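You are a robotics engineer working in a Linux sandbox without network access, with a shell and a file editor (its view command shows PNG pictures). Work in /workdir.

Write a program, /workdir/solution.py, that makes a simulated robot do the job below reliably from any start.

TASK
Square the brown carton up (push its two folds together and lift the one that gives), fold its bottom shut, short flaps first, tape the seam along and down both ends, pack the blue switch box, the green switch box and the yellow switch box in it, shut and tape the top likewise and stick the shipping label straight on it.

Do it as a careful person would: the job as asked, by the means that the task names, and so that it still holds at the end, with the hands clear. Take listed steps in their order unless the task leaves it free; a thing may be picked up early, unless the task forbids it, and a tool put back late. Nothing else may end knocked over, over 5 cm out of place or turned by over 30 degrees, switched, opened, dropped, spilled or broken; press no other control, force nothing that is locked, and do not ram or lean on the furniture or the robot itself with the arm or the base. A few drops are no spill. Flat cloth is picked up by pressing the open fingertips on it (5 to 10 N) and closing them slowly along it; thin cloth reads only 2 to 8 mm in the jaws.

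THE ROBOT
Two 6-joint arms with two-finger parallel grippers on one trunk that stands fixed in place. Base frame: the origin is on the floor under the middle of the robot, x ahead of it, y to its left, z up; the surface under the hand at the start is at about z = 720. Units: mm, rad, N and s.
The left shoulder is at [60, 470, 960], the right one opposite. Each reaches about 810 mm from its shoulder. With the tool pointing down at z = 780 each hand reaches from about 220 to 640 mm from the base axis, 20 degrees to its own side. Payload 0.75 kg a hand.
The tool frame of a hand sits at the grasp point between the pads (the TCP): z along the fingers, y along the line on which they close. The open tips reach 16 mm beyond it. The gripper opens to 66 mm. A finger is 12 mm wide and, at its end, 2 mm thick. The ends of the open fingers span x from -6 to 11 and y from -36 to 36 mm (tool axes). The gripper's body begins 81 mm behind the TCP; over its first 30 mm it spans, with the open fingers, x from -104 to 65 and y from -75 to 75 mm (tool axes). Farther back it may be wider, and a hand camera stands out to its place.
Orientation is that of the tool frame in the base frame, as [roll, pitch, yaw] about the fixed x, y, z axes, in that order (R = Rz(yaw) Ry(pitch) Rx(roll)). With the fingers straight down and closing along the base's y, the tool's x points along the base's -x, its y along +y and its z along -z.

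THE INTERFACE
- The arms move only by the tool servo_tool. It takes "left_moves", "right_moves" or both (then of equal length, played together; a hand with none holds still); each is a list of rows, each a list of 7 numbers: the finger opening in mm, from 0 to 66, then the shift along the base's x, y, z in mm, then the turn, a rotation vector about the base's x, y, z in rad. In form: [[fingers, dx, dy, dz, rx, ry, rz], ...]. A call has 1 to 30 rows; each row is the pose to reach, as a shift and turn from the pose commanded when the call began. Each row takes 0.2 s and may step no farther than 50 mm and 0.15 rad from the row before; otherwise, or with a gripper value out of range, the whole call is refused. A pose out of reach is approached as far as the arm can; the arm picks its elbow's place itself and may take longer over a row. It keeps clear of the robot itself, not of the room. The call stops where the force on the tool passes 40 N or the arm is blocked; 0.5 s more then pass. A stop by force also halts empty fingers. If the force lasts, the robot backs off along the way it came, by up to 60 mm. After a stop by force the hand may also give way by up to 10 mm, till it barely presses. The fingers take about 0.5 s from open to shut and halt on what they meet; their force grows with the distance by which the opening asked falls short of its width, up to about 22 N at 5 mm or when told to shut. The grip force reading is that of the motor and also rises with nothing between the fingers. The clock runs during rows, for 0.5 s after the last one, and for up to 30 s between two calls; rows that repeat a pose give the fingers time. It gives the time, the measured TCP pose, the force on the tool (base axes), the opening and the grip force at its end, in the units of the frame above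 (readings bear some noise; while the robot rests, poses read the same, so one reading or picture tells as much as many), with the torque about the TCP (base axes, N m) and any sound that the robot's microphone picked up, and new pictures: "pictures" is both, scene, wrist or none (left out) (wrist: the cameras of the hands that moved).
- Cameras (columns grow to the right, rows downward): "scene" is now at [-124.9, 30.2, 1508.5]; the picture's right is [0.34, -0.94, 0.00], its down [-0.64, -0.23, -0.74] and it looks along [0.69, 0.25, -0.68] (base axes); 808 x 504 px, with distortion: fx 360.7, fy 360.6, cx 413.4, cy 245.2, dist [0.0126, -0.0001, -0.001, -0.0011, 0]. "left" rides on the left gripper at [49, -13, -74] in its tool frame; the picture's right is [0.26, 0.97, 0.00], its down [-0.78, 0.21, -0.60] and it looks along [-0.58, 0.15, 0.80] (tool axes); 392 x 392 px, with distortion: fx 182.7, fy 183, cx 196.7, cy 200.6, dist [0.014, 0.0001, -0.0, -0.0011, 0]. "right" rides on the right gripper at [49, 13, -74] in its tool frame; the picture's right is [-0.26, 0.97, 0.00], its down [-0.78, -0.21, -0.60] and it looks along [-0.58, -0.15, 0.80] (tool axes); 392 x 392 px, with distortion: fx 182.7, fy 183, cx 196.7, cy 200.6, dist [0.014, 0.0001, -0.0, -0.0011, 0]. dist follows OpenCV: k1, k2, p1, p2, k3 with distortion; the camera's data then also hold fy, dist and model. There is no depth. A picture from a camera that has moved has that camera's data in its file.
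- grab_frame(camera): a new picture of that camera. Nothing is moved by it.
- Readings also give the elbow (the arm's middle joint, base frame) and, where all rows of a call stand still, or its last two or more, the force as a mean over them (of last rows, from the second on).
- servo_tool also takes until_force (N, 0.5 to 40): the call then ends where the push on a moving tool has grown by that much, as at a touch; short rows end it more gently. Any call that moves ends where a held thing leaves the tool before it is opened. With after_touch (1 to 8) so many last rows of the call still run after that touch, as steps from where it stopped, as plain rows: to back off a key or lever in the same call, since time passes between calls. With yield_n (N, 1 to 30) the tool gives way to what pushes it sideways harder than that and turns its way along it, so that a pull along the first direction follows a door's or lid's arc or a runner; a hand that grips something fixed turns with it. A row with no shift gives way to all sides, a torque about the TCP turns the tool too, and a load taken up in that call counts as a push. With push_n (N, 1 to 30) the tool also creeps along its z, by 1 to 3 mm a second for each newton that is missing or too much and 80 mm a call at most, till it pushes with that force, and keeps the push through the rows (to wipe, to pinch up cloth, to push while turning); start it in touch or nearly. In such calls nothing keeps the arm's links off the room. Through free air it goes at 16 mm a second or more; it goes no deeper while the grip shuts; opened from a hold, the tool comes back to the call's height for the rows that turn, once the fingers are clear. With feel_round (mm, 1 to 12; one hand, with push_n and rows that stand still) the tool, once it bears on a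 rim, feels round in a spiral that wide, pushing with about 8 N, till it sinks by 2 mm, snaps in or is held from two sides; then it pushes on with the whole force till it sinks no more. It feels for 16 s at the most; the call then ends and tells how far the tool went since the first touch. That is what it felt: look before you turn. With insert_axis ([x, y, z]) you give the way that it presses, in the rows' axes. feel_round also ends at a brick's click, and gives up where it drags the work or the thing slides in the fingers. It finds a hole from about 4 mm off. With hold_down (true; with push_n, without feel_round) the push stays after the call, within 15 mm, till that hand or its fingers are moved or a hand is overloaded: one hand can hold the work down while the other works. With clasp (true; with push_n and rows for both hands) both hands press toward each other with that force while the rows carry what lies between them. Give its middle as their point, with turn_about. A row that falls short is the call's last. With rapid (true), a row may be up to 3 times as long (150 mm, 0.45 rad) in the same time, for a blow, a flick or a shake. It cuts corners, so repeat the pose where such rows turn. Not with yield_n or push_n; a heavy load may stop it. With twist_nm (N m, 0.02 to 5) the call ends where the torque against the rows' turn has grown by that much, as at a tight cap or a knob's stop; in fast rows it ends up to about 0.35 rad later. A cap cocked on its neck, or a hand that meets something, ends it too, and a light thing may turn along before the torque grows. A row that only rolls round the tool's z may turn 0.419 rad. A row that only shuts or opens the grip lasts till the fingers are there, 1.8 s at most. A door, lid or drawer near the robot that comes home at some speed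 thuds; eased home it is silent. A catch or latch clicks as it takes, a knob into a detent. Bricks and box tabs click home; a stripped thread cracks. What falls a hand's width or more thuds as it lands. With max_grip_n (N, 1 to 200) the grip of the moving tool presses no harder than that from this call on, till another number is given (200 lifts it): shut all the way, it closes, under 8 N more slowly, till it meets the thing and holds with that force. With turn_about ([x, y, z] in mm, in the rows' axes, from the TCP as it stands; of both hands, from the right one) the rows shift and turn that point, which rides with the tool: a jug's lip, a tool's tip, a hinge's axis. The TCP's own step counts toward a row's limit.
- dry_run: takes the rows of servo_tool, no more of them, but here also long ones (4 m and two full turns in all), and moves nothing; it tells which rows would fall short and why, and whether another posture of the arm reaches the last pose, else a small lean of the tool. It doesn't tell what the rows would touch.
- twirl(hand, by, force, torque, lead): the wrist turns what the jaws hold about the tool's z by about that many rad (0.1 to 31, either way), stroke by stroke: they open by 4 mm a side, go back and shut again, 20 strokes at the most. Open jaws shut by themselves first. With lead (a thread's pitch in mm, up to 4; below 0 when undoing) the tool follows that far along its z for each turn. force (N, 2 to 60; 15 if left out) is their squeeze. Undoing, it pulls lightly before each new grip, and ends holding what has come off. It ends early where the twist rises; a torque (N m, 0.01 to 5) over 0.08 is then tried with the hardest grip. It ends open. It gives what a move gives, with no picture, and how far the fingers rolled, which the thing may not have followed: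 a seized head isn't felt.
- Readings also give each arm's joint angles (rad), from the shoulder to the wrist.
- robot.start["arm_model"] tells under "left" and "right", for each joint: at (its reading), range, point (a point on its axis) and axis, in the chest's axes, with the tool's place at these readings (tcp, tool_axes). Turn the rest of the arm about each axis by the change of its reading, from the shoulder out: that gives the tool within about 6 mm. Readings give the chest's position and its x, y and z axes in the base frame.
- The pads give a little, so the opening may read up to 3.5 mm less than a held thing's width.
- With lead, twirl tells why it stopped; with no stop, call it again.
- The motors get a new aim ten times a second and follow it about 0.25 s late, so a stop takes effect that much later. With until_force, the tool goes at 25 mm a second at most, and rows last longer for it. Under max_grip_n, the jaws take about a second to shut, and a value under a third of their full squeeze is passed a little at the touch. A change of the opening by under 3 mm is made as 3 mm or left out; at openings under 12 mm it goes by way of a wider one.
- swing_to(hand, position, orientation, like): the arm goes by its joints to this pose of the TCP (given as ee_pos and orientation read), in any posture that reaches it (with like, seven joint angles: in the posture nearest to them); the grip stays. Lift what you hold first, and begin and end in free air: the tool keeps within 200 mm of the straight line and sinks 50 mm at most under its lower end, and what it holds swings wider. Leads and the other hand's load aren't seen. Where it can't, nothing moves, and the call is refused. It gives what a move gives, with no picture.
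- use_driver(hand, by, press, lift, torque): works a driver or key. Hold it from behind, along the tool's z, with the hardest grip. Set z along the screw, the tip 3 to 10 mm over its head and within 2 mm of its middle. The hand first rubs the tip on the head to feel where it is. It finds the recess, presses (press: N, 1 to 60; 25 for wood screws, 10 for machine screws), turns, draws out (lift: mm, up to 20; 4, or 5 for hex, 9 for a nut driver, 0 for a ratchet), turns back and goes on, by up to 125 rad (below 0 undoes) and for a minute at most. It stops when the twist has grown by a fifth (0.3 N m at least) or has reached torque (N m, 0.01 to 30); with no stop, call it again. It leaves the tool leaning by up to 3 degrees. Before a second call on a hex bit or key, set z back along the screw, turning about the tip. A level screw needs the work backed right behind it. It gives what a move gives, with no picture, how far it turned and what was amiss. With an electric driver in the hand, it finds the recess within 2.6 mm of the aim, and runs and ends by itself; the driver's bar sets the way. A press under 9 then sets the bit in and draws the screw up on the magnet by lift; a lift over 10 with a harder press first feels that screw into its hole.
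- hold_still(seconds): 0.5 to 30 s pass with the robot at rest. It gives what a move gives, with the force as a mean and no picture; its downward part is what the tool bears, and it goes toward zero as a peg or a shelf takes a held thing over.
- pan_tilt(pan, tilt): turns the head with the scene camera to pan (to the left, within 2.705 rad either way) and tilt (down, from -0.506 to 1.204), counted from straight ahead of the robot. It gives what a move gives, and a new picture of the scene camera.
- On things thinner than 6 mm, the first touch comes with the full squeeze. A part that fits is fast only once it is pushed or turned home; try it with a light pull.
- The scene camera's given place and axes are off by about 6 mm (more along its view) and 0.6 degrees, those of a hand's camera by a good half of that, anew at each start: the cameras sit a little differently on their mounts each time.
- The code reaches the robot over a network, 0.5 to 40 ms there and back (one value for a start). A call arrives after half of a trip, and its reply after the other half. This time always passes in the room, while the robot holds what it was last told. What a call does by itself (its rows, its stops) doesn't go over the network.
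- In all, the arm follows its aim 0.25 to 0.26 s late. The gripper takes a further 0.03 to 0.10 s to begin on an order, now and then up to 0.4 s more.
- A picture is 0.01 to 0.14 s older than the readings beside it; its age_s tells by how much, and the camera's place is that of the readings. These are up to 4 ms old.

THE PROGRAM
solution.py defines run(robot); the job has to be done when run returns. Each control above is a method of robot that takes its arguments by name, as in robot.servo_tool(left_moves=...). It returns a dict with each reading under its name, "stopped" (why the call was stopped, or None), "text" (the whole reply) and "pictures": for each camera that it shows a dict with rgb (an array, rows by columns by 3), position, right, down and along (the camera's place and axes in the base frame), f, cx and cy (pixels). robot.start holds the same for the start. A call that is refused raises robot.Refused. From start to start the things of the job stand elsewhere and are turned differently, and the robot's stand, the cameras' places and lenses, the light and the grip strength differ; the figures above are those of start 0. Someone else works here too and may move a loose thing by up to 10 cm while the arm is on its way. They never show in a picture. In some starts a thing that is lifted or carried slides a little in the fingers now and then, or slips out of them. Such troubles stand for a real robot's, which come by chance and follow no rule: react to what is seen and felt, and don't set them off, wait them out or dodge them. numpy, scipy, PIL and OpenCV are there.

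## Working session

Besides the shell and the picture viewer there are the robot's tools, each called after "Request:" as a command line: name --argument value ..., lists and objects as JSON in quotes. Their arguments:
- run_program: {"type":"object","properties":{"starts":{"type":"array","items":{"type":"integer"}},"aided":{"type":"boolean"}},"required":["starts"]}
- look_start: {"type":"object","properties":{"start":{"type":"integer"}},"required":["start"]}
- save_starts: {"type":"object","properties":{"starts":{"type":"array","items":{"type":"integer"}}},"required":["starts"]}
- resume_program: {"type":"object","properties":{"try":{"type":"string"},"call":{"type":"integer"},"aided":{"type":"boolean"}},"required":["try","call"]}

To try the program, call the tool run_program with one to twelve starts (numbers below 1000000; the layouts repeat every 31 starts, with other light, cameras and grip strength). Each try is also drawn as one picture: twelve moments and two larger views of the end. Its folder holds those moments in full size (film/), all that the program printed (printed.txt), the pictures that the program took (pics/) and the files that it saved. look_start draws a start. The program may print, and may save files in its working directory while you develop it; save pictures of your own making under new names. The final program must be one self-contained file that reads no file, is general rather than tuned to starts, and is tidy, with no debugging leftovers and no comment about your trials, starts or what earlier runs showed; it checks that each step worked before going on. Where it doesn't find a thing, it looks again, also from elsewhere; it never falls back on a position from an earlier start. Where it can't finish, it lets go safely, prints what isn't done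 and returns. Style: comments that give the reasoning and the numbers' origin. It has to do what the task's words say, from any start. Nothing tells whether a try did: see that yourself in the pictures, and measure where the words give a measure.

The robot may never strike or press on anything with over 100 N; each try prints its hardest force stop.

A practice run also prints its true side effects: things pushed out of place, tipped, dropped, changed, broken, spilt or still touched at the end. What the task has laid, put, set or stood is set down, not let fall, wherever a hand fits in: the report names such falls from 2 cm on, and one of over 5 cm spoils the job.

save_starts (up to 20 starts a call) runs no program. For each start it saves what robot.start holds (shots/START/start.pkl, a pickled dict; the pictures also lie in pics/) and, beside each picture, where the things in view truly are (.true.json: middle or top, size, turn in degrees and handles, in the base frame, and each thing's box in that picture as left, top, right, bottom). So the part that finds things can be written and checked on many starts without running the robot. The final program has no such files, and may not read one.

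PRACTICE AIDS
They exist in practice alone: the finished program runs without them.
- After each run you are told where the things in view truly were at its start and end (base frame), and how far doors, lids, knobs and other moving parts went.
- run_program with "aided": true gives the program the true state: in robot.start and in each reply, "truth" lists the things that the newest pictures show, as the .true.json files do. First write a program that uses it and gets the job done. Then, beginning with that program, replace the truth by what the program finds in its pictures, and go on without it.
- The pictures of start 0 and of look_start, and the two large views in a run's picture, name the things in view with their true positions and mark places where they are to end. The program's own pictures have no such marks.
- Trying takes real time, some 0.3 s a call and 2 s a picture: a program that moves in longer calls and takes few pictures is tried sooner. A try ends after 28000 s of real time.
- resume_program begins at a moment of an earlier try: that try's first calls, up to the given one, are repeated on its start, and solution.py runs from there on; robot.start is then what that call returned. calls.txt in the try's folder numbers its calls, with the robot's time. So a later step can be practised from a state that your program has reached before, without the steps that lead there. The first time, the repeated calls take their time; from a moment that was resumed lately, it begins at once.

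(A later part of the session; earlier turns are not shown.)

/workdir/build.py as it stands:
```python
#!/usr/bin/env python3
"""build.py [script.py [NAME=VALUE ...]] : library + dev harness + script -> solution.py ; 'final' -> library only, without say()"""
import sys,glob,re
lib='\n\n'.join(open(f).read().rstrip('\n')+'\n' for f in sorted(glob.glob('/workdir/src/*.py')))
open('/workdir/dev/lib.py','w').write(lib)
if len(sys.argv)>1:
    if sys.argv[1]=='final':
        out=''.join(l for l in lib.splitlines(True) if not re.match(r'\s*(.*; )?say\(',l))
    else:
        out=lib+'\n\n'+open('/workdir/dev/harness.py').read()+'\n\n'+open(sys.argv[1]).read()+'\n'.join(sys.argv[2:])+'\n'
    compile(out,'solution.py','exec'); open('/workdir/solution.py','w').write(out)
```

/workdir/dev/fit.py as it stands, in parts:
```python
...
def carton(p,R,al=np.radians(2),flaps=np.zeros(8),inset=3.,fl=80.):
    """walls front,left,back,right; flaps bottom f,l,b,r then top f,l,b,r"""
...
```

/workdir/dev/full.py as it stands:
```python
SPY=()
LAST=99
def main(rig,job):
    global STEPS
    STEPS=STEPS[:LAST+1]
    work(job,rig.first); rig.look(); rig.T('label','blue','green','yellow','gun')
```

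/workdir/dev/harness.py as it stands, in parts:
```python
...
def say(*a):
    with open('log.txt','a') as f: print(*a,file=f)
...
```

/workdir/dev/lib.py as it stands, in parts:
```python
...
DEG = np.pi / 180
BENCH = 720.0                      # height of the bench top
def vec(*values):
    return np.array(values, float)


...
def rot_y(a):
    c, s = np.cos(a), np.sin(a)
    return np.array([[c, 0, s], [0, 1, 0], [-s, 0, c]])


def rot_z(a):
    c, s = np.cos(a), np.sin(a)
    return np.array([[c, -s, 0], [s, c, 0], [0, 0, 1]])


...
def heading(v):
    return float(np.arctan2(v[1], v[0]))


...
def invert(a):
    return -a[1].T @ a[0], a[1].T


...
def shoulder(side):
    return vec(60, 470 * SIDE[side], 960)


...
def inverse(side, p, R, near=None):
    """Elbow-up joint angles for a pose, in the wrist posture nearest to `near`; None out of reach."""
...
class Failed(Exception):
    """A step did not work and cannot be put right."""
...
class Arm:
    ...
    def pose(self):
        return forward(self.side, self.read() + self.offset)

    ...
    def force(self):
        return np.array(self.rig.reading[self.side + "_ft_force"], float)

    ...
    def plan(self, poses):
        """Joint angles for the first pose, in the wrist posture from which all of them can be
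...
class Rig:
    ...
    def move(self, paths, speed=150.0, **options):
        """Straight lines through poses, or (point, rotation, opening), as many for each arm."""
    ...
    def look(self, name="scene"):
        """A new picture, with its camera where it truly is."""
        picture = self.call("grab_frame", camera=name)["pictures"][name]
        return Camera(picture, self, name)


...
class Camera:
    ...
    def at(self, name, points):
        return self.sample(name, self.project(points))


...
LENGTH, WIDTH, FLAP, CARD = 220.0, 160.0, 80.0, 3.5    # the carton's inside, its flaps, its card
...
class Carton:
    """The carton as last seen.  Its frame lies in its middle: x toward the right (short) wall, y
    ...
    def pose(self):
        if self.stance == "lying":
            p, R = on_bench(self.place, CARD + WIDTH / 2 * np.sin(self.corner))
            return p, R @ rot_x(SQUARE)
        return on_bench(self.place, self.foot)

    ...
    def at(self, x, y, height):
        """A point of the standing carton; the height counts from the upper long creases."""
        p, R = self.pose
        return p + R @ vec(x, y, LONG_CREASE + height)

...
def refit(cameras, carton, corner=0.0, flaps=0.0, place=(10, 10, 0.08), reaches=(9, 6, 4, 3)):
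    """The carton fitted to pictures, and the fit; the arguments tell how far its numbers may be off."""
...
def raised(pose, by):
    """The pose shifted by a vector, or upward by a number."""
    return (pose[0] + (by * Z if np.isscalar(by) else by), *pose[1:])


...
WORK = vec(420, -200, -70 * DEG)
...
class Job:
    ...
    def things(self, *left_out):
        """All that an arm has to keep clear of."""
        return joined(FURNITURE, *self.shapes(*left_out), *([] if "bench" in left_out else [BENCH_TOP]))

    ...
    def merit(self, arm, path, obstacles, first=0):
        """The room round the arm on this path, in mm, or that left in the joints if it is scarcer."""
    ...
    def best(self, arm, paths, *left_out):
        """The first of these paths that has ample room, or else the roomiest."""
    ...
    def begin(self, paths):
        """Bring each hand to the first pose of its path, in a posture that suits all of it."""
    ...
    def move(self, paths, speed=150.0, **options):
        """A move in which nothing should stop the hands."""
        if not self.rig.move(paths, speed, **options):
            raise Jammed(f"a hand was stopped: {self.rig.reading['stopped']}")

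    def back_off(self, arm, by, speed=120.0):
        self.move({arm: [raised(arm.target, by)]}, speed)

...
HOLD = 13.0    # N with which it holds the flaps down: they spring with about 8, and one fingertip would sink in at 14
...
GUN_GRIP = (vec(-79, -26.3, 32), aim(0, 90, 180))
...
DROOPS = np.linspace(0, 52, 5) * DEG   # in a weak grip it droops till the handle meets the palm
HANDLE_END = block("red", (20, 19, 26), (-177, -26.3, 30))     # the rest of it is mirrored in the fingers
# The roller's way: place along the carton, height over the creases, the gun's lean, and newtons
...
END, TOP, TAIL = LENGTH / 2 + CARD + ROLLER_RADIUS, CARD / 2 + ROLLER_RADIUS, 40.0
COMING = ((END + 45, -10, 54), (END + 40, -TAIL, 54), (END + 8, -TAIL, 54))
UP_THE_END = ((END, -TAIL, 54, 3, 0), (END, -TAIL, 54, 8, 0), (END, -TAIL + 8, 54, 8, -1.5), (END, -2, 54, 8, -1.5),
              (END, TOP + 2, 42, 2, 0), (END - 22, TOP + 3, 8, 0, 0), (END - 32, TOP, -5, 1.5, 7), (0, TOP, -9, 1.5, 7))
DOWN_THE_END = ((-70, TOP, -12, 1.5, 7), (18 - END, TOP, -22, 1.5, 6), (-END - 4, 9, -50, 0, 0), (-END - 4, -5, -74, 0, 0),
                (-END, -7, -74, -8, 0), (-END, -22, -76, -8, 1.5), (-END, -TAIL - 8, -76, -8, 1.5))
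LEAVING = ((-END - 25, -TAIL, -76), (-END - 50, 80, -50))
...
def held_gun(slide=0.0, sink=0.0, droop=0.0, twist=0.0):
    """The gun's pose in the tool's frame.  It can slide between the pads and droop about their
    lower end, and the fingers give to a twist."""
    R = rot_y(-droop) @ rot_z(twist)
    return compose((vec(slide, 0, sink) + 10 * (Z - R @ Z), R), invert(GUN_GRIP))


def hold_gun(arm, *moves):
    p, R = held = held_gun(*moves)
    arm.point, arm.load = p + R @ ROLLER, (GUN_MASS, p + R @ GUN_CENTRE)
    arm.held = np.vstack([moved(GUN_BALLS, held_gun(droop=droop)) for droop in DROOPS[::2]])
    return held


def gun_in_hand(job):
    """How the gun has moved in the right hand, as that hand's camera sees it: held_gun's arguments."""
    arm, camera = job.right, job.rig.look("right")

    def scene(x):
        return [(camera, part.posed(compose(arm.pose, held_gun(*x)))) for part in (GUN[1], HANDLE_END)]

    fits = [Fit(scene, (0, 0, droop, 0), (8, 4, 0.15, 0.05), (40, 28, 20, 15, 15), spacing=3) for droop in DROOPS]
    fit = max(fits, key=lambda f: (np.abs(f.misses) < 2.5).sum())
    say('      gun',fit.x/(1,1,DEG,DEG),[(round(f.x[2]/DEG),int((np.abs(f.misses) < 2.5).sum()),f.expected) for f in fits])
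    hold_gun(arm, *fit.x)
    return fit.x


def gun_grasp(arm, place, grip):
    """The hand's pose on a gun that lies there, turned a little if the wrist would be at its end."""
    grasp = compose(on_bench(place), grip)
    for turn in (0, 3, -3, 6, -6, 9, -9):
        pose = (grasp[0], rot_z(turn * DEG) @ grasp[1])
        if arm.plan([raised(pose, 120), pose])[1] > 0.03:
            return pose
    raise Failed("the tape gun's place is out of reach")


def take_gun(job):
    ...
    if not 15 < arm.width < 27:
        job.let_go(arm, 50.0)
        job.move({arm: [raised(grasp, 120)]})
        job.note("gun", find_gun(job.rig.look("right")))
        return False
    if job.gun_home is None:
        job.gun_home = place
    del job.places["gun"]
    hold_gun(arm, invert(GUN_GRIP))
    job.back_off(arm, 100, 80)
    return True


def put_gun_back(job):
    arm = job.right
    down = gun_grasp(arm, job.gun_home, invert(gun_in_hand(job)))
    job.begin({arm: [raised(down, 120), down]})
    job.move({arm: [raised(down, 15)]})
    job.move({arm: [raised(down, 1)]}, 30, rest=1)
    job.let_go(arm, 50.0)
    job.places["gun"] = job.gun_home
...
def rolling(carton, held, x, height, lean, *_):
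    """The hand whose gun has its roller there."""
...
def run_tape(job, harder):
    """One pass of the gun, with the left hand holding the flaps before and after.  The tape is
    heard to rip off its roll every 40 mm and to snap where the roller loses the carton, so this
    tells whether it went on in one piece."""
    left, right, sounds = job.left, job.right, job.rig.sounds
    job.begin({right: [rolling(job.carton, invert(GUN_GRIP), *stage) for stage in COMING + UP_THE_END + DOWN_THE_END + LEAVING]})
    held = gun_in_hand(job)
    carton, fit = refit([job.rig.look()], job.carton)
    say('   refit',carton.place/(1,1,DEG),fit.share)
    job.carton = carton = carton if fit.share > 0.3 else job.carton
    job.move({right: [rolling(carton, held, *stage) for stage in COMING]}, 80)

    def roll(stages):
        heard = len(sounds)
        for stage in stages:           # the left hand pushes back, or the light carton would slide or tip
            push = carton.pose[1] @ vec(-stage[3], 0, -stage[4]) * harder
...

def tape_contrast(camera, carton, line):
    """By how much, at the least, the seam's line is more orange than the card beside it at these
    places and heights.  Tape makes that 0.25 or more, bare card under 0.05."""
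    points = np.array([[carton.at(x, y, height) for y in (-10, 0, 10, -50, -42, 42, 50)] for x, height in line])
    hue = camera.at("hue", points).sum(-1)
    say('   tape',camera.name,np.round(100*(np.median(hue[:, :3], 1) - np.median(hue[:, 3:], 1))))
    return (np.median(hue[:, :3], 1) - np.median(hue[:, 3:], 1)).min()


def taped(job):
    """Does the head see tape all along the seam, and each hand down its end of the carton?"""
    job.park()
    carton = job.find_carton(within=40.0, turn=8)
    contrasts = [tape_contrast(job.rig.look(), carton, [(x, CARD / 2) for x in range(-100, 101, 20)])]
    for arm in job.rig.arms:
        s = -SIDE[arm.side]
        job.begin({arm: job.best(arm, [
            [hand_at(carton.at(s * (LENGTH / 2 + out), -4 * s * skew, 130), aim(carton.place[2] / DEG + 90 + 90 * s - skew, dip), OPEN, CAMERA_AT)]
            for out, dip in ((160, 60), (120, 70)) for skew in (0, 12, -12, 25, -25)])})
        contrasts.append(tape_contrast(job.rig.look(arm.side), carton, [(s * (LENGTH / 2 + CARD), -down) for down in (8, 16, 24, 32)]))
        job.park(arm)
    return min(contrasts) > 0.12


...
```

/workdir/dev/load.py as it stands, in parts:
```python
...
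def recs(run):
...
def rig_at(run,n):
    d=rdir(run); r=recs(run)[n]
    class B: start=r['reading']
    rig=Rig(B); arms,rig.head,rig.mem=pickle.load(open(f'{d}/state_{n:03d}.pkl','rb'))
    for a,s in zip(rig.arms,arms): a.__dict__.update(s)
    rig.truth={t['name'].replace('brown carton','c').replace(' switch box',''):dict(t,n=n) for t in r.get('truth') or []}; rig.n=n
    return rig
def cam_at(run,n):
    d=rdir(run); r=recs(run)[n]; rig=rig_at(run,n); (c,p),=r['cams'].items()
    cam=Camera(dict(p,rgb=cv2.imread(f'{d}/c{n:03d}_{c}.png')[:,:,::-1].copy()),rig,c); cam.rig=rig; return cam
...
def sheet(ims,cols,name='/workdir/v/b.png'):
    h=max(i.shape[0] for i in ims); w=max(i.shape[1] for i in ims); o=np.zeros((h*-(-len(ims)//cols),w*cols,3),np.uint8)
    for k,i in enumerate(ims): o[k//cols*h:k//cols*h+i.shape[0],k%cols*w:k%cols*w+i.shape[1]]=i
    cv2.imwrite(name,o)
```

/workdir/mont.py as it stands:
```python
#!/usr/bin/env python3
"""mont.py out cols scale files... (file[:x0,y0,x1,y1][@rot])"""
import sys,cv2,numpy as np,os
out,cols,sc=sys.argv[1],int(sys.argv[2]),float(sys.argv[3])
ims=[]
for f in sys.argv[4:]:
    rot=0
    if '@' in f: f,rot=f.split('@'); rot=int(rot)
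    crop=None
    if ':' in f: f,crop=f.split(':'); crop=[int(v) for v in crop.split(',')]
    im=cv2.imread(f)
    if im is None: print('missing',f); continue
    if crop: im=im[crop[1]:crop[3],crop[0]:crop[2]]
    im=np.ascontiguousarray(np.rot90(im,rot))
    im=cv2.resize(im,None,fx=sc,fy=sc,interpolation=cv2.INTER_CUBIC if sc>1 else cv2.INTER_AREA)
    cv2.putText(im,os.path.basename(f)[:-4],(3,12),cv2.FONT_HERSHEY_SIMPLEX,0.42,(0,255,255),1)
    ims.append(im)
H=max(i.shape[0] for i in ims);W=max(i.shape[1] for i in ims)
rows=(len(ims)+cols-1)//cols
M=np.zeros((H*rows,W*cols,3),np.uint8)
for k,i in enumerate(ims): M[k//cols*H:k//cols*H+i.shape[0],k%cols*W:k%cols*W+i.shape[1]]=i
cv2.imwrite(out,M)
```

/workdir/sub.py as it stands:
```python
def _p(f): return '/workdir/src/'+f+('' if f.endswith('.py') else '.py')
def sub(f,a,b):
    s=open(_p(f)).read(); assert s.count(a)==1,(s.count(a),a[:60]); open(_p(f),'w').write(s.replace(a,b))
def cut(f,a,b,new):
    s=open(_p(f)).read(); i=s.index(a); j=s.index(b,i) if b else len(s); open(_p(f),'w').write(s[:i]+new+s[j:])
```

View /workdir/v/b.png

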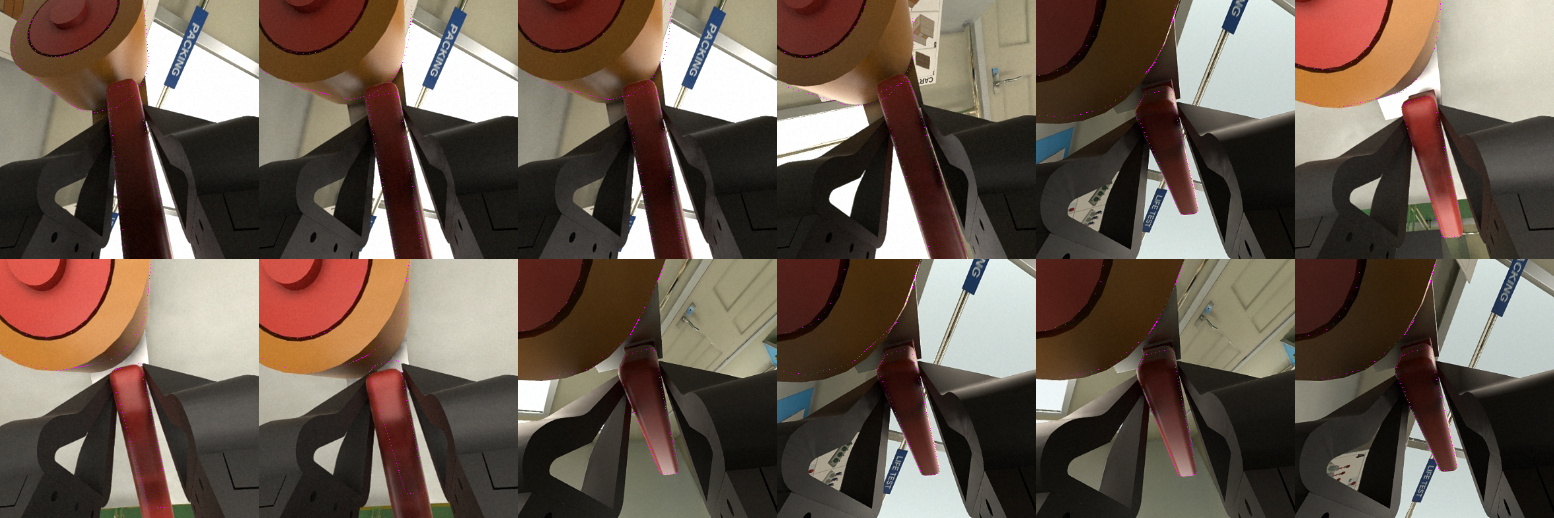

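```bash
cd /workdir; python3 - <<'E'
from sub import *
sub('k_tape','''    hold_gun(arm, invert(GUN_GRIP))
    job.back_off(arm, 100, 80)
    return True


def put_gun_back(job):
    arm = job.right
    down = gun_grasp(arm, job.gun_home, invert(gun_in_hand(job)))
    job.begin({arm: [raised(down, 120), down]})
    job.move({arm: [raised(down, 15)]})
    job.move({arm: [raised(down, 1)]}, 30, rest=1)
''','''    hold_gun(arm)
    job.back_off(arm, CLEAR, 80)
    return True


def straighten_gun(job):
    """Undo a droop: with the gun's nose on the bench the hand tips over till it is square to the gun
    again.  So steep, the weight has too little lever to turn it, and it is kept so from then on."""
    arm, paths = job.right, []
    for x, y in ((490, -540), (490, -620), (540, -520), (450, -580)):
        R = rot_z(heading(shoulder("right") - vec(x, y, 0)))
        spot = vec(x, y, BENCH + (rot_y(STEEP) @ (GUN_GRIP[0] - NOSE))[2])
        paths.append([(spot + up * Z, R @ rot_y(tip) @ GUN_GRIP[1]) for up, tip in ((30, 0), (0, 0), (0, STEEP), (70, STEEP + 0.3))])
    path = job.best(arm, paths, "bench")
    job.begin({arm: path})
    job.move({arm: path[1:]}, 110)


def put_gun_back(job):
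    arm = job.right
    slide, sink, droop, twist = gun_in_hand(job)       # the bench undoes a droop; a great one hides the rest
    down = gun_grasp(arm, job.gun_home, invert(held_gun(slide, sink, 0, twist) if droop < 0.3 else held_gun()))
    job.begin({arm: [raised(down, CLEAR), down]})
    job.move({arm: [raised(down, 15)]}, 80)
    job.move({arm: [down]}, 30, rest=1)
''')
sub('k_tape','HANDLE_END = block','''CLEAR = 200.0                          # a lift that gets its nose off the bench even then
NOSE, STEEP = vec(120, -60, 0), 58 * DEG
HANDLE_END = block''')
sub('k_tape','if arm.plan([raised(pose, 120), pose])[1] > 0.03','if arm.plan([raised(pose, CLEAR), pose])[1] > 0.03')
sub('k_tape','''    job.begin({right: [rolling(job.carton, invert(GUN_GRIP), *stage) for stage in COMING + UP_THE_END + DOWN_THE_END + LEAVING]})
    held = gun_in_hand(job)
''','''    for attempt in range(4):
        moves = gun_in_hand(job)
        if abs(moves[2]) > 8 * DEG:
            straighten_gun(job)
        elif attempt:
            break
        job.begin({right: [rolling(job.carton, held_gun(), *stage) for stage in COMING + UP_THE_END + DOWN_THE_END + LEAVING]})
    else:
        raise Failed("the tape gun does not stay straight in the fingers")
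    held = held_gun(*moves)
''')
sub('k_tape','''    hold_gun(arm, *fit.x)
''','''    hold_gun(arm, *fit.x)
''')
sub('k_tape','''    p, R = held = held_gun(*moves)
''','''    p, R = held_gun(*moves)
''')
sub('k_tape','''for droop in DROOPS[::2]])
    return held
''','''for droop in DROOPS[::2]])
''')
E
python3 build.py; cd dev; cat > t4.py <<'E'
from load import *
import lib; lib.say=print
rig=rig_at('082_start19',200); job=Job(rig); arm=job.right
job.carton=Carton('inverted',WORK); hold_gun(arm)
for x, y in ((490, -540), (490, -620), (540, -520), (450, -580)):
    R = rot_z(heading(shoulder("right") - vec(x, y, 0)))
    spot = vec(x, y, BENCH + (rot_y(STEEP) @ (GUN_GRIP[0] - NOSE))[2])
    path=[(spot + up * Z, R @ rot_y(tip) @ GUN_GRIP[1]) for up, tip in ((30, 0), (0, 0), (0, STEEP), (70, STEEP + 0.3))]
    q,room=arm.plan(path); print(spot,np.round(q,2).tolist(),round(room,2),job.merit(arm,path,job.things('bench')),[np.round(inverse('right',*p),2).tolist() for p in path[2:]])
E
python3 t4.py; sed -n 112,144p ../src/a_geom.py
```

```text
[ 490.  -540.   905.7] [-0.16, 0.32, 1.56, -0.0, 1.26, -0.0] 0.62 18.81446911880535 [[-0.16, 0.1, 2.41, 3.14, 0.38, -3.14], [-0.16, -0.02, 2.48, 3.14, 0.64, -3.14]]
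[ 490.  -620.   905.7] [-0.34, 0.38, 1.46, 0.0, 1.3, -0.0] 0.69 17.56961924522393 [[-0.34, 0.14, 2.34, -3.14, 0.35, 3.14], [-0.34, 0.04, 2.41, -3.14, 0.62, 3.14]]
[ 540.  -520.   905.7] [-0.1, 0.47, 1.31, 0.0, 1.35, 0.0] 0.72 15.673415755305204 [[-0.1, 0.21, 2.23, -3.14, 0.31, 3.14], [-0.1, 0.11, 2.31, -3.14, 0.59, 3.14]]
[ 450.  -580.   905.7] [-0.27, 0.22, 1.7, -0.0, 1.22, -0.0] 0.52 20.480683902064158 [[-0.27, 0.02, 2.52, -3.14, 0.41, 3.14], [-0.27, -0.1, 2.59, 3.14, 0.66, -3.14]]
    return wrist + hand[:, 0] * HAND, hand @ rot_x(s * q[5]) @ TOOL_IN_LINK, points, axes


def forward(side, q):
    return chain(side, q)[:2]


def inverse(side, p, R, near=None):
    """Elbow-up joint angles for a pose, in the wrist posture nearest to `near`; None out of reach."""
    s, upper = -SIDE[side], norm(UPPER_ARM)
    w = p - R[:, 2] * HAND - shoulder(side)
    d = norm(w)
    if not 30 < d < upper + FOREARM - 0.01:
        return None
    kink = np.arctan2(UPPER_ARM[0], UPPER_ARM[2])
    lift = np.arctan2(np.hypot(w[0], w[1]), w[2]) - kink \
        - np.arccos((upper ** 2 + d ** 2 - FOREARM ** 2) / (2 * upper * d))
    bend = np.pi + kink - np.arccos((upper ** 2 + FOREARM ** 2 - d ** 2) / (2 * upper * FOREARM))
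    M = (rot_z(heading(w)) @ rot_y(lift + bend - np.pi / 2)).T @ R @ TOOL_IN_LINK.T
    twist, roll = s * np.arctan2(M[1, 0], -M[2, 0]), s * np.arctan2(M[0, 1], M[0, 2])
    pitch = np.arccos(np.clip(M[0, 0], -1, 1))
    q = vec(s * heading(w), lift, bend, twist, pitch, roll)
    return q if near is None else min(q, flipped(q), key=lambda c: np.abs(c - near).sum())


def flipped(q):
    """The other wrist posture for the same pose."""
    return vec(*q[:3], wrap(q[3] + np.pi), -q[4], wrap(q[5] + np.pi))


def joint_room(q):
    """How far the joints are from their nearest end; below 0 if the pose cannot be taken."""
    return -1.0 if q is None else float(np.minimum(q - JOINT_LOW, JOINT_HIGH - q).min())
```

```bash
cd /workdir/dev; cat > t5.py <<'E'
from load import *
import lib; lib.say=print
ims=[]
for run in ('082_start22','075_start1'):
    R=recs(run); ns=[n for n,r in R.items() if r['what']=='grab_frame' and r['where'].endswith('taped')]
    for n in (ns[:3]+ns[6:9] if '22' in run else ns[:3]):
        cam=cam_at(run,n); j=cam.rig.mem['job']; c=Carton('lying',(0,0,0)); c.__dict__.update(j['carton'][1])
        pts=np.array([[c.at(x,y,CARD/2) for y in (-12,-7,7,12,-50,-42,42,50)] for x in range(-100,101,25)])
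        hue=cam.at('hue',pts).sum(-1); l=np.log(cam.at('light',pts)+1); d=lambda v:np.round(100*(np.median(v[:,:4],1)-np.median(v[:,4:],1))).astype(int)
        print(run[-2:],n,cam.name,d(hue),d(l))
        im=cam.rgb[:,:,::-1]; ims.append(cv2.resize(im[60:330,280:550] if cam.name=='scene' else im,(330,330)))
sheet(ims,5)
E
python3 t5.py
```

```text
22 161 scene [ 0 -1 -1 -2 -3 -2 -5 -5 -2] [22 20 18 20 19 17 18 17 19]
22 164 left [11  8  8  7  8  6  7  7 22] [17 15 16 16 15 15 13 12 18]
22 168 right [49 48 48 52 57 62 66 67 69] [8 6 6 5 4 3 4 2 2]
22 492 scene [ 8  3  1  1  0  1 -1 -1  2] [19 17 18 19 18 19 18 17 19]
22 495 left [ 7  5  4  7 10 13 19 23 20] [18 17 17 17 14 13 11 10  9]
22 499 right [46 36 39 39 43 49 56 60 61] [9 7 6 6 5 4 2 3 3]
```

View /workdir/v/b.png

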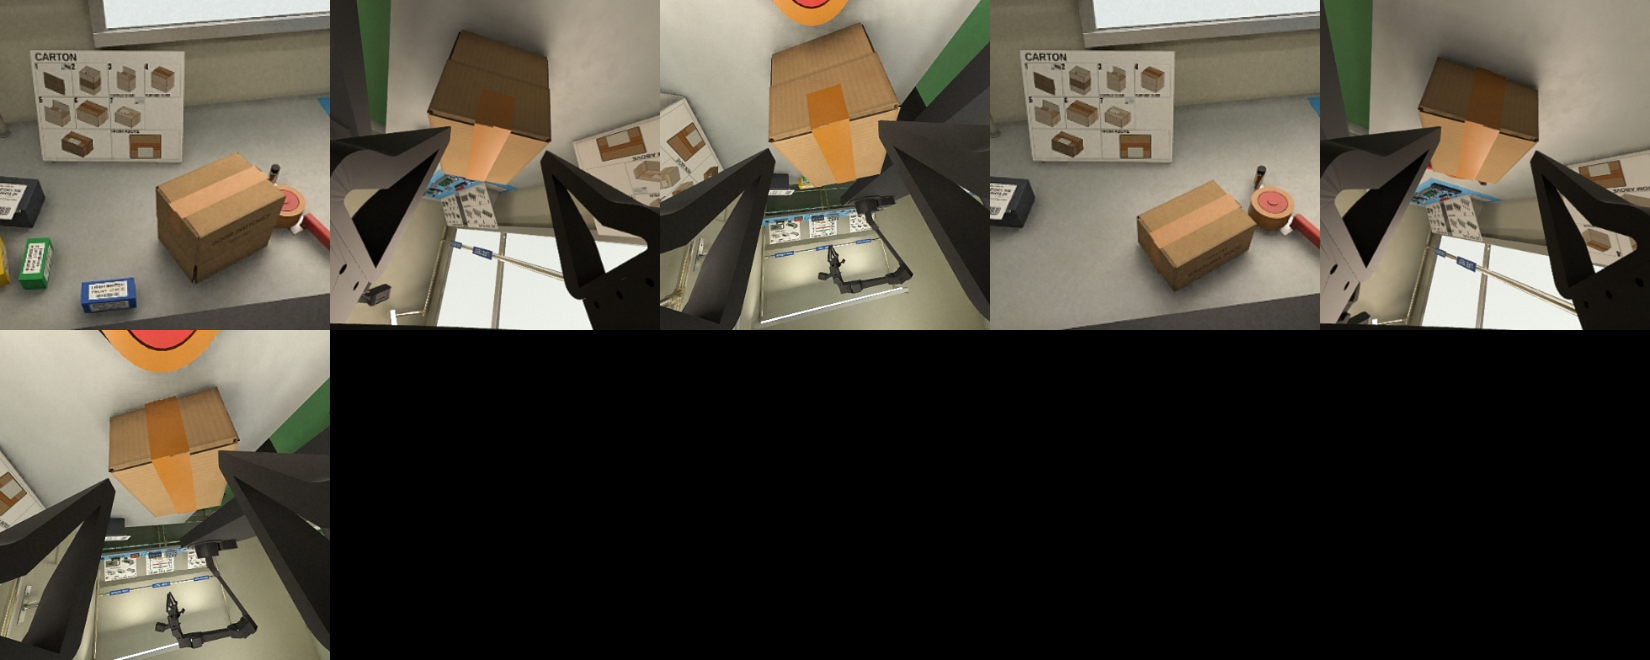

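```bash
cd /workdir; python3 - <<'E'
from sub import *
cut('k_tape','def tape_contrast','def taped','''def tape_contrast(camera, carton, line):
    """By how much, at the least, the seam's line is more orange or, with its gloss, brighter than
    the card beside it at these places and heights.  Tape makes that 0.25 or more, bare card under 0.08."""
    points = np.array([[carton.at(x, y, height) for y in (-12, -7, 7, 12, -50, -42, 42, 50)] for x, height in line])
    orange, bright = (np.median(v[:, :4], 1) - np.median(v[:, 4:], 1)
                      for v in (camera.at("hue", points).sum(-1), np.log(camera.at("light", points) + 8)))
    say('   tape',camera.name,np.round(100*(orange + 2 * np.maximum(bright, 0))).astype(int))
    return (orange + 2 * np.maximum(bright, 0)).min()


''')
sub('k_tape','return min(contrasts) > 0.12','return min(contrasts) > 0.14')
E
python3 build.py dev/full.py
```

```text
(no output)
```

Request:
resume_program --try "082_start19" --call 191 --aided true

```text
start 19: the program ran to its end; ended at 610 s after 106 calls; force stops 0; side effects: none; picture: runs/087_start19/film.png
truly, at the start (base frame, mm): brown carton middle [418.0, -219.0, 722.0], turned -100.0 degrees; blue switch box middle [342.0, -35.0, 743.0], turned 3.0 degrees; brown carton inside top [374.0, -212.0, 803.0], turned -100.0 degrees; green switch box middle [335.0, 62.0, 743.0], turned -1.0 degrees; yellow switch box middle [402.0, 139.0, 743.0], turned 8.0 degrees; shipping label middle [522.0, 21.0, 795.0], turned -92.0 degrees; brown carton back top flap middle [481.0, -392.0, 731.0], turned to 0.0 degrees (shut 90.0, open 0.0); brown carton back wall middle [391.0, -377.0, 731.0], turned to 178.0 degrees (shut 90.0, open 0.0);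 brown carton front top flap middle [508.0, -234.0, 722.0], turned to 0.0 degrees (shut 90.0, open 0.0); brown carton back bottom flap middle [301.0, -361.0, 731.0], turned to 0.0 degrees (shut 90.0, open 0.0); brown carton left top flap middle [509.0, -204.0, 728.0], turned to 0.0 degrees (shut 90.0, open 0.0); brown carton left wall middle [423.0, -189.0, 728.0], turned to 2.0 degrees (shut 90.0, open 0.0); label feeder middle [548.0, 20.0, 757.0], turned -92.0 degrees; brown carton front bottom flap middle [328.0, -204.0, 722.0], turned to 0.0 degrees (shut 90.0, open 0.0); brown carton left bottom flap middle [337.0, -175.0, 728.0], turned to 0.0 degrees (shut 90.0, open 0.0); leaflet middle [772.0, -313.0, 853.0], turned -90.0 degrees
truly, at the end (base frame, mm): brown carton middle [330.0, -241.0, 851.0], turned -70.0 degrees; blue switch box middle [632.0, -206.0, 743.0], turned 54.0 degrees; brown carton inside top [407.0, -213.0, 896.0], turned -70.0 degrees; green switch box middle [335.0, 62.0, 743.0], turned -1.0 degrees; yellow switch box middle [402.0, 139.0, 743.0], turned 8.0 degrees; shipping label middle [522.0, 21.0, 795.0], turned -92.0 degrees; red tape gun middle [395.0, -622.0, 747.0], turned -178.0 degrees; brown carton right wall middle [445.0, -316.0, 851.0], turned to 91.4 degrees (shut 90.0, open 0.0); brown carton front bottom flap middle [368.0, -227.0, 902.0], turned to 90.3 degrees (shut 90.0, open 0.0); brown carton right top flap middle [444.0, -315.0, 764.0], turned to 1.4 degrees (shut 90.0, open 0.0); brown carton back bottom flap middle [444.0, -195.0, 902.0], turned to 90.3 degrees (shut 90.0, open 0.0)
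truly, parts that move: brown carton back top flap turns from 90 (shut) to 0 (open) degrees: 0 at the start, 0 to 3.8 on the way, 1.5 at the end; brown carton back wall turns from 90 (shut) to 0 (open) degrees: 178 at the start, 45 to 178 on the way, 88.6 at the end; brown carton front top flap turns from 90 (shut) to 0 (open) degrees: 0 at the start, -1.1 to 4.5 on the way, 1.5 at the end; brown carton back bottom flap turns from 90 (shut) to 0 (open) degrees: 0 at the start, -21.3 to 90.3 on the way, 90.3 at the end; brown carton left top flap turns from 90 (shut) to 0 (open) degrees: 0 at the start, 0 to 0 on the way, 0 at the end; brown carton left wall turns from 90 (shut) to 0 (open) degrees: 2 at the start, 2 to 135 on the way, 91.4 at the end; brown carton front bottom flap turns from 90 (shut) to 0 (open) degrees: 0 at the start, 0 to 90.3 on the way, 90.3 at the end; brown carton left bottom flap turns from 90 (shut) to 0 (open) degrees: 0 at the start, 0 to 103.3 on the way, 90 at the end
Stopped, because it did not work.  Not done: taping the bottom, turning the carton over, packing the boxes, folding the top shut, taping the top, sticking the label on.
```

```bash
cd /workdir; grep -vE "T#|^#.*roll" runs/087_start19/log.txt | sed 's/  */ /g' | cut -c1-130 | head -70
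```

```text
match 0.0
resumed /workdir/runs/082_start19 191
== STEP 4 taping the bottom call 191
#193 take_gun.begin R 499 -626 855 e -1 0 -1 a0 F 1 0 1 w50 | 
 gun place [ 576.5 -598.1 2.8] [1.0, 1.0]
#196 epeat.take_gun R 502 -627 786 e 0 1 0 a0 F 1 0 1 w50 | 
 gun place [ 576.4 -598.8 2.9] [1.0, 1.0]
#198 epeat.take_gun R 500 -628 735 e -1 1 -1 a1 F -1 1 2 w50 | 
#199 epeat.take_gun R 501 -629 735 e -0 -0 -1 a0 F 1 0 4 w22 | 
 tight 200 take_gun.back_off r furn -133 arms 399 things 99
#200 e_gun.back_off R 501 -630 937 e -0 -1 1 a0 F 1 -1 -6 w22 | 
 gun [ 1.4 -0.1 52.9 -0.4] [(1, 15, 53), (16, 15, 52), (40, 20, 47), (53, 38, 38), (53, 38, 38)]
 tight 204 _tape.straighten_gun r furn -34 arms 295 things 99
#204 straighten_gun R 506 -542 973 e 1 0 4 a1 F 5 0 -6 w22 | 
 gun [-0.9 -0.5 11.7 1.5] [(12, 35, 54), (12, 35, 54), (12, 32, 54), (21, 13, 48), (50, 1, 39)]
 tight 210 _tape.straighten_gun r furn -34 arms 295 things 99
#210 straighten_gun R 505 -543 972 e 1 -1 3 a0 F 5 -1 -5 w22 | 
 gun [0.4 0.9 9.3 1.5] [(9, 33, 54), (9, 33, 54), (14, 26, 54), (25, 13, 45), (50, 1, 39)]
 tight 216 _tape.straighten_gun r furn -34 arms 295 things 99
#216 straighten_gun R 504 -543 972 e -0 -0 2 a1 F 3 -1 -6 w22 | 
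 gun [0.2 1.7 7.9 1.4] [(8, 32, 53), (8, 32, 54), (16, 23, 54), (25, 14, 45), (50, 1, 39)]
 refit [ 413. -209.5 -68.4] 0.8271604938271605
#220 _pass.run_tape R 533 -484 944 e 0 0 1 a1 F 3 -2 -7 w22 | 
 !221 heard: rip
 (125.5, -40.0, 54) [123.3 0.1 -40.8] [ 4.4 2.4 -6.9] [ 0.8 -0.4 0.5] ['rip']
 (125.5, -40.0, 54) [119.7 -1.3 -40.3] [ 6.3 3.1 -6.5] [ 1.1 -1.9 0.7] ['rip']
 (125.5, -32.0, 54) [115.7 -2.4 -28.9] [ 5.7 1.3 -8.3] [ 1.1 -1.9 0.7] ['rip']
 (125.5, -2, 54) [113.6 -1.9 2.8] [ 3. 0.2 -7.2] [ 1.1 -1.9 0.7] ['rip']
 (125.5, 15.75, 42) [119.3 -0.2 19.3] [ 1.8 2.1 -6.1] [ 1.1 -1.9 0. ] ['rip']
 (103.5, 16.75, 8) [105.5 -1.1 19.8] [ 0.6 0.4 -5.9] [ 1.1 -1.9 0.7] ['rip']
 !227 heard: snap, rip
 (93.5, 13.75, -5) [105.4 -8.7 -0.5] [ 2.7 0.4 -5.7] [ 1.2 -2. 1. ] ['rip', 'snap', 'rip']
 !228 heard: rip, rip
 (0, 13.75, -9) [ 4.4 -1.2 8.8] [ 2.1 -2.4 2.3] [ 1.2 -2. 1. ] ['rip', 'snap', 'rip', 'rip', 'rip']
 !229 heard: snap
#229 _pass.run_tape L 388 -148 910 e -1 -2 1 a1 F 0 -1 21 w66 | R 423 -211 1211 e -1 -2 1 a1 F 1 -0 -5 w22 | 
 gun [9.5 1.3 8.3 3.9] [(8, 30, 47), (9, 29, 48), (24, 10, 42), (35, 9, 32), (52, 0, 38)]
 tight 233 _tape.straighten_gun r furn -34 arms 295 things 99
#233 straighten_gun R 505 -544 971 e 0 -1 2 a0 F 4 -0 -6 w22 | 
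 gun [ 1.6 0.4 -2.8 0.8] [(-3, 16, 53), (13, 10, 49), (19, 7, 49), (39, 3, 34), (52, 1, 38)]
 refit [ 413. -209.3 -68.8] 0.7489711934156379
#237 _pass.run_tape R 534 -487 945 e 1 0 1 a1 F 2 -2 -8 w22 | 
 (125.5, -40.0, 54) [132. 1.6 -40. ] [ 5.3 2.1 -6.8] [ 0.9 -2.1 0.1] []
 (125.5, -40.0, 54) [118.2 -0.5 -38.4] [ 5.4 2.6 -5.6] [ 1. -1.8 0.5] []
 (125.5, -32.0, 54) [114.1 -3. -29.1] [ 5. 3.1 -7.6] [ 1.3 -3.2 0.7] []
 (125.5, -2, 54) [113.7 -2. 1.3] [ 4. 0.7 -7.6] [ 1.4 -3.3 1. ] []
 (125.5, 15.75, 42) [119. -1.4 18.6] [ 2.5 3.2 -5.8] [ 1.6 -3. 1. ] []
 (103.5, 16.75, 8) [108.8 -1.4 15.9] [ 1.1 0.4 -6.5] [ 1.2 -1.9 1. ] []
 (93.5, 13.75, -5) [104.9 -9.2 -2.4] [ 2.8 1.8 -7.2] [ 1.2 -1.9 1. ] []
 !245 heard: rip
 (0, 13.75, -9) [32.9 -4.9 -3.8] [ 9.2 -3.4 -3.4] [ 1.5 -1.6 2.3] ['rip']
 !246 heard: rip, snap
#246 _pass.run_tape L 388 -148 910 e -1 -2 0 a1 F 1 -1 22 w66 | R 423 -208 1214 e -2 0 1 a1 F 1 0 -6 w23 | 
 gun [ 5.5 0.4 -2.7 4.4] [(-3, 14, 52), (13, 0, 54), (26, 0, 45), (39, 0, 39), (52, 0, 38)]
 gun [ 2.7 0.7 -5.8 1.3] [(-6, 15, 53), (13, 2, 54), (26, 0, 44), (39, 0, 38), (52, 0, 36)]
 refit [ 413.2 -208.9 -68.8] 0.7160493827160493
#252 _pass.run_tape R 533 -492 947 e 0 -5 2 a2 F 4 -2 -7 w22 | 
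 (125.5, -40.0, 54) [128.4 0.6 -41.7] [ 4.9 1.2 -7.5] [ 1.2 -1.5 0. ] []
 (125.5, -40.0, 54) [116.3 -1.5 -39.7] [ 6.3 1.6 -4.8] [ 1.4 -2.7 -0. ] []
 (125.5, -32.0, 54) [112.6 -2.8 -29.1] [ 5.9 2.3 -7.9] [ 1.5 -2.7 0.2] []
 (125.5, -2, 54) [111.9 -2.6 0.7] [ 6. 2.6 -7.2] [ 1.5 -2.7 0.2] []
 (125.5, 15.75, 42) [118.3 -0.7 18.2] [ 2. 2.6 -6.8] [ 1.5 -2.7 0.2] []
 (103.5, 16.75, 8) [108.2 -2.2 15.9] [ 1.6 0.8 -7.8] [ 1.3 -2.8 -0.2] []
 (93.5, 13.75, -5) [101.4 -10.5 -2.9] [ 3.1 1.4 -7.3] [ 1.4 -2.9 0. ] []
 !260 heard: rip
 (0, 13.75, -9) [29.7 -5.6 -5. ] [ 8.7 -3.4 -3.2] [ 1.5 -2.8 1.4] ['rip']
 !261 heard: snap
#261 _pass.run_tape L 388 -149 911 e -2 -2 1 a1 F 0 -0 21 w66 | R 422 -207 1216 e -3 1 1 a1 F -0 1 -6 w22 | 
 gun [-4.9 0.3 60.6 3. ] [(0, 4, 53), (13, 0, 54), (26, 0, 45), (39, 0, 39), (61, 13, 64)]
 tight 265 _tape.straighten_gun r furn -34 arms 295 things 99
```

```bash
cd /workdir; grep -vE "T#|^#.*roll" runs/087_start19/log.txt | sed 's/  */ /g' | cut -c1-130 | tail -n +71 | head -50; python3 mont.py v/a.png 6 0.66 $(ls runs/087_start19/c*_right.png | tail -n +3); grep -E "^       \(" runs/082_start22/log.txt | head -15 | sed 's/  */ /g' | cut -c1-110
```

```text
#265 straighten_gun R 506 -543 973 e 1 -1 3 a0 F 5 -1 -6 w22 | 
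 gun [ 5. 0.6 -6. 1.9] [(-6, 26, 51), (13, 1, 54), (26, 0, 45), (42, 1, 44), (60, 12, 64)]
 refit [ 413. -208.8 -68.8] 0.7448559670781894
#269 _pass.run_tape R 535 -497 949 e 1 -8 3 a2 F 3 -4 -8 w22 | 
 (125.5, -40.0, 54) [126.9 -0. -42.1] [ 6. 2.9 -6.8] [ 1.3 -1.5 1.5] []
 (125.5, -40.0, 54) [112.8 -2.1 -40.8] [ 4.3 1.4 -7.6] [ 1.4 -2.6 1.3] []
 (125.5, -32.0, 54) [109.1 -3.8 -29.6] [ 4.8 2.4 -8.6] [ 1.4 -2.8 1.1] []
 (125.5, -2, 54) [109.6 -3.2 0.9] [ 5.4 1.7 -8.7] [ 1.4 -2.9 0. ] []
 (125.5, 15.75, 42) [117.6 -1.7 18.6] [ 1.5 2. -6.8] [ 1.5 -2.8 1.4] []
 (103.5, 16.75, 8) [107.5 -0.7 16.6] [ 1.3 0.7 -7.5] [ 1.5 -2.8 1.4] []
 (93.5, 13.75, -5) [ 98.9 -11.1 -3.7] [ 2.9 1.3 -6.1] [ 1.5 -2.8 1.4] []
 (0, 13.75, -9) [28.6 -5.2 -3.8] [ 8.2 -1.8 -2.9] [ 1.2 -3.2 0. ] []
#278 _pass.run_tape L 387 -149 909 e -3 -2 0 a1 F -1 1 20 w66 | R 422 -207 1218 e -2 -0 1 a1 F -0 1 -6 w22 | 
GAVE UP it did not work
#279 e_off.withdraw R 341 -242 1250 e -1 -1 2 a1 F 2 2 -3 w22 | 
#281 ithdraw.let_go L 388 -149 911 e -2 -2 2 a1 F 2 -4 6 w66 | 
#282 e_off.withdraw L 387 -146 1057 e -3 0 -2 a1 F -5 6 -2 w66 | 
 gun [-5.2 0.1 55.2 2.8] [(0, 1, 54), (13, 0, 54), (26, 0, 45), (39, 0, 39), (55, 5, 48)]
 tight 289 ave_off.put_gun_back r furn -133 arms 379 things 99
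#289 f.put_gun_back R 504 -629 755 e 3 0 4 a1 F 2 -1 1 w22 | 
 tight 290 ave_off.put_gun_back r furn -130 arms 378 things 99
#290 f.put_gun_back R 505 -630 746 e 4 -1 10 a1 F -3 2 15 w22 | 
#291 un_back.let_go R 502 -630 736 e 0 -0 -0 a0 F -1 -0 1 w50 | 
#292 _back.back_off R 501 -631 836 e -1 -2 -0 a0 F -0 -0 -1 w50 | 
 blue 297 [632.0, -206.0, 743.0] 54.0 0
 blue door switch 292 [527.0, -1009.0, 738.0] -90.0 0
 green 297 [335.0, 62.0, 743.0] -1.0 0
 label feeder 294 [548.0, 20.0, 757.0] -92.0 0
 red tape gun 297 [395.0, -622.0, 747.0] -178.0 176
 shipping label 297 [522.0, 21.0, 795.0] -92.0 0
 yellow 297 [402.0, 139.0, 743.0] 8.0 0
calls 297 sim 610 real 392 cpu 14
 (125.5, -40.0, 54) [125.7 0.5 -39.6] [ 4. 1.9 -7.2] [ 1.8 -0.5 -0. ] ['rip']
 (125.5, -40.0, 54) [125.6 1. -39. ] [ 7.6 1.8 -6.2] [ 3.6 -1.5 0.9] ['rip']
 (125.5, -32.0, 54) [124.5 0.3 -31.8] [ 7.1 1.9 -7.7] [ 3.6 -1.5 0.9] ['rip', 'rip']
 (125.5, -2, 54) [122.9 -0.6 -0.1] [ 5.4 0.2 -7.6] [ 3.6 -1.7 0.9] ['rip', 'rip']
 (125.5, 15.75, 42) [119.5 -2. 16.6] [ 2.5 2.7 -6.4] [ 3.6 -1.7 0.9] ['rip', 'rip']
 (103.5, 16.75, 8) [103.4 0.1 18.4] [ 1.6 2.4 -5.7] [ 3.2 -2.1 0. ] ['rip', 'rip']
 (93.5, 13.75, -5) [89.9 -0.8 15. ] [1.3 1.4 2.8] [ 3.2 -2.1 0. ] ['rip', 'rip', 'rip']
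 (0, 13.75, -9) [-2.6 1.8 15. ] [ 2.6 -1. 6.5] [ 2.8 -2.4 0.6] ['rip', 'rip', 'rip', 'rip', 'rip']
 (-70, 13.75, -12) [-71.8 2.2 14.9] [ 3.8 -1.8 5.3] [ 1.2 0.6 -0.2] ['rip']
 (-107.5, 13.75, -22) [-107.3 2.4 14.1] [ 3.8 -1.2 5.2] [ 1.2 0.6 -0.2] ['rip', 'rip']
 (-129.5, 9, -50) [-133.8 -1.7 3.4] [ 3.2 -1.8 -4.1] [ 1.5 0.6 -0.1] ['rip', 'rip']
 (-129.5, -5, -74) [-129.8 1.1 -9.5] [ 3.5 -1.5 -3.2] [ 1.5 0.6 -0.1] ['rip', 'rip']
 (-125.5, -7, -74) [-124.4 1.3 -7.2] [-10.2 2. -6.2] [ 0.5 1.1 -0.8] ['rip', 'rip', 'rip']
 (-125.5, -22, -76) [-124.7 0. -30.6] [-2.7 -1.4 -2.3] [ 0.2 2.5 -0.8] ['rip', 'rip', 'rip']
 (-125.5, -48.0, -76) [-124.4 0.1 -56.9] [-5.1 -1.6 -1.8] [0.1 2.2 0.5] ['rip', 'rip', 'rip', 'rip']
```

View /workdir/v/a.png

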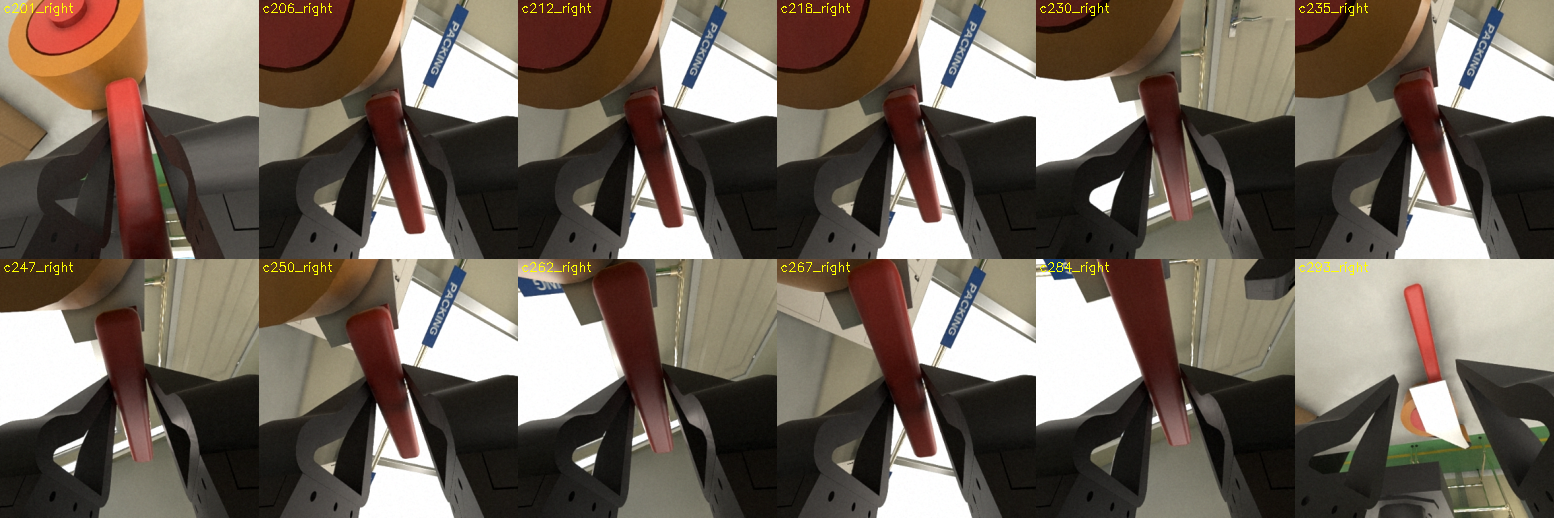

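```bash
cd /workdir; cat > dev/tapetest.py <<'E'
SPY=()
def main(rig,job):
    left,right,sounds=job.left,job.right,rig.sounds
    carton=job.carton=refit([rig.look()],job.carton)[0]
    def see():
        global held
        m=gun_in_hand(job); held=held_gun(*m)
    def go(y,x,h,lean,px=0,pz=0,speed=50,show=True):
        n=len(sounds); push=carton.pose[1]@vec(-px,0,-pz)
        job.move({right:[raised(rolling(carton,held,x,h,lean),carton.pose[1]@(y*Y))],left:[left.target]},speed,push={right:push,left:-0.6*push*(1,1,0)-HOLD*Z})
        p,R=right.pose
        if show: say('RES',(x,h,lean,px,pz),(p+R@right.point-carton.at(0,0,0))@carton.pose[1],right.force@carton.pose[1],right.width,sounds[n:])
    see()
    for y,f in ((-54,2),(0,3.5),(54,5)):
        go(y,END+30,-TAIL-15,72,speed=100,show=False); go(y,END+6,-TAIL-15,72,show=False)
        go(y,END,-TAIL-15,72,f); go(y,END,-TAIL,72,f,-1); go(y,END,-4,72,f,-1); see(); go(y,END+35,-4,72)
    go(0,END+35,50,40,speed=100,show=False); go(0,90,50,-9,speed=100,show=False); see()
    for y,f in ((-54,2),(0,3.5),(54,5)):
        go(y,90,45,-9,speed=100,show=False); go(y,90,TOP+6,-9,show=False); go(y,90,TOP,-9,0,f); go(y,50,TOP,-9,1,f); go(y,0,TOP,-9,1,f); go(y,0,50,-9)
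    see(); go(0,END+30,150,20,speed=100,show=False); go(-100,END+100,150,50,speed=100,show=False); rig.look()
E
python3 build.py dev/tapetest.py; grep -n "^#2[12][0-9]" runs/087_start19/log.txt | head -4 | cut -c1-60
```

```text
22:#210 straighten_gun R 505 -543 972 e 1 -1 3 a0 F 5 -1 -5 
26:#216 straighten_gun R 504 -543 972 e -0 -0 2 a1 F 3 -1 -6
31:#220 _pass.run_tape R 533 -484 944 e 0 0 1 a1 F 3 -2 -7 w
33:#221 run_tape.roll L 390 -147 910 e -0 -1 0 a1 F -2 2 21 
```

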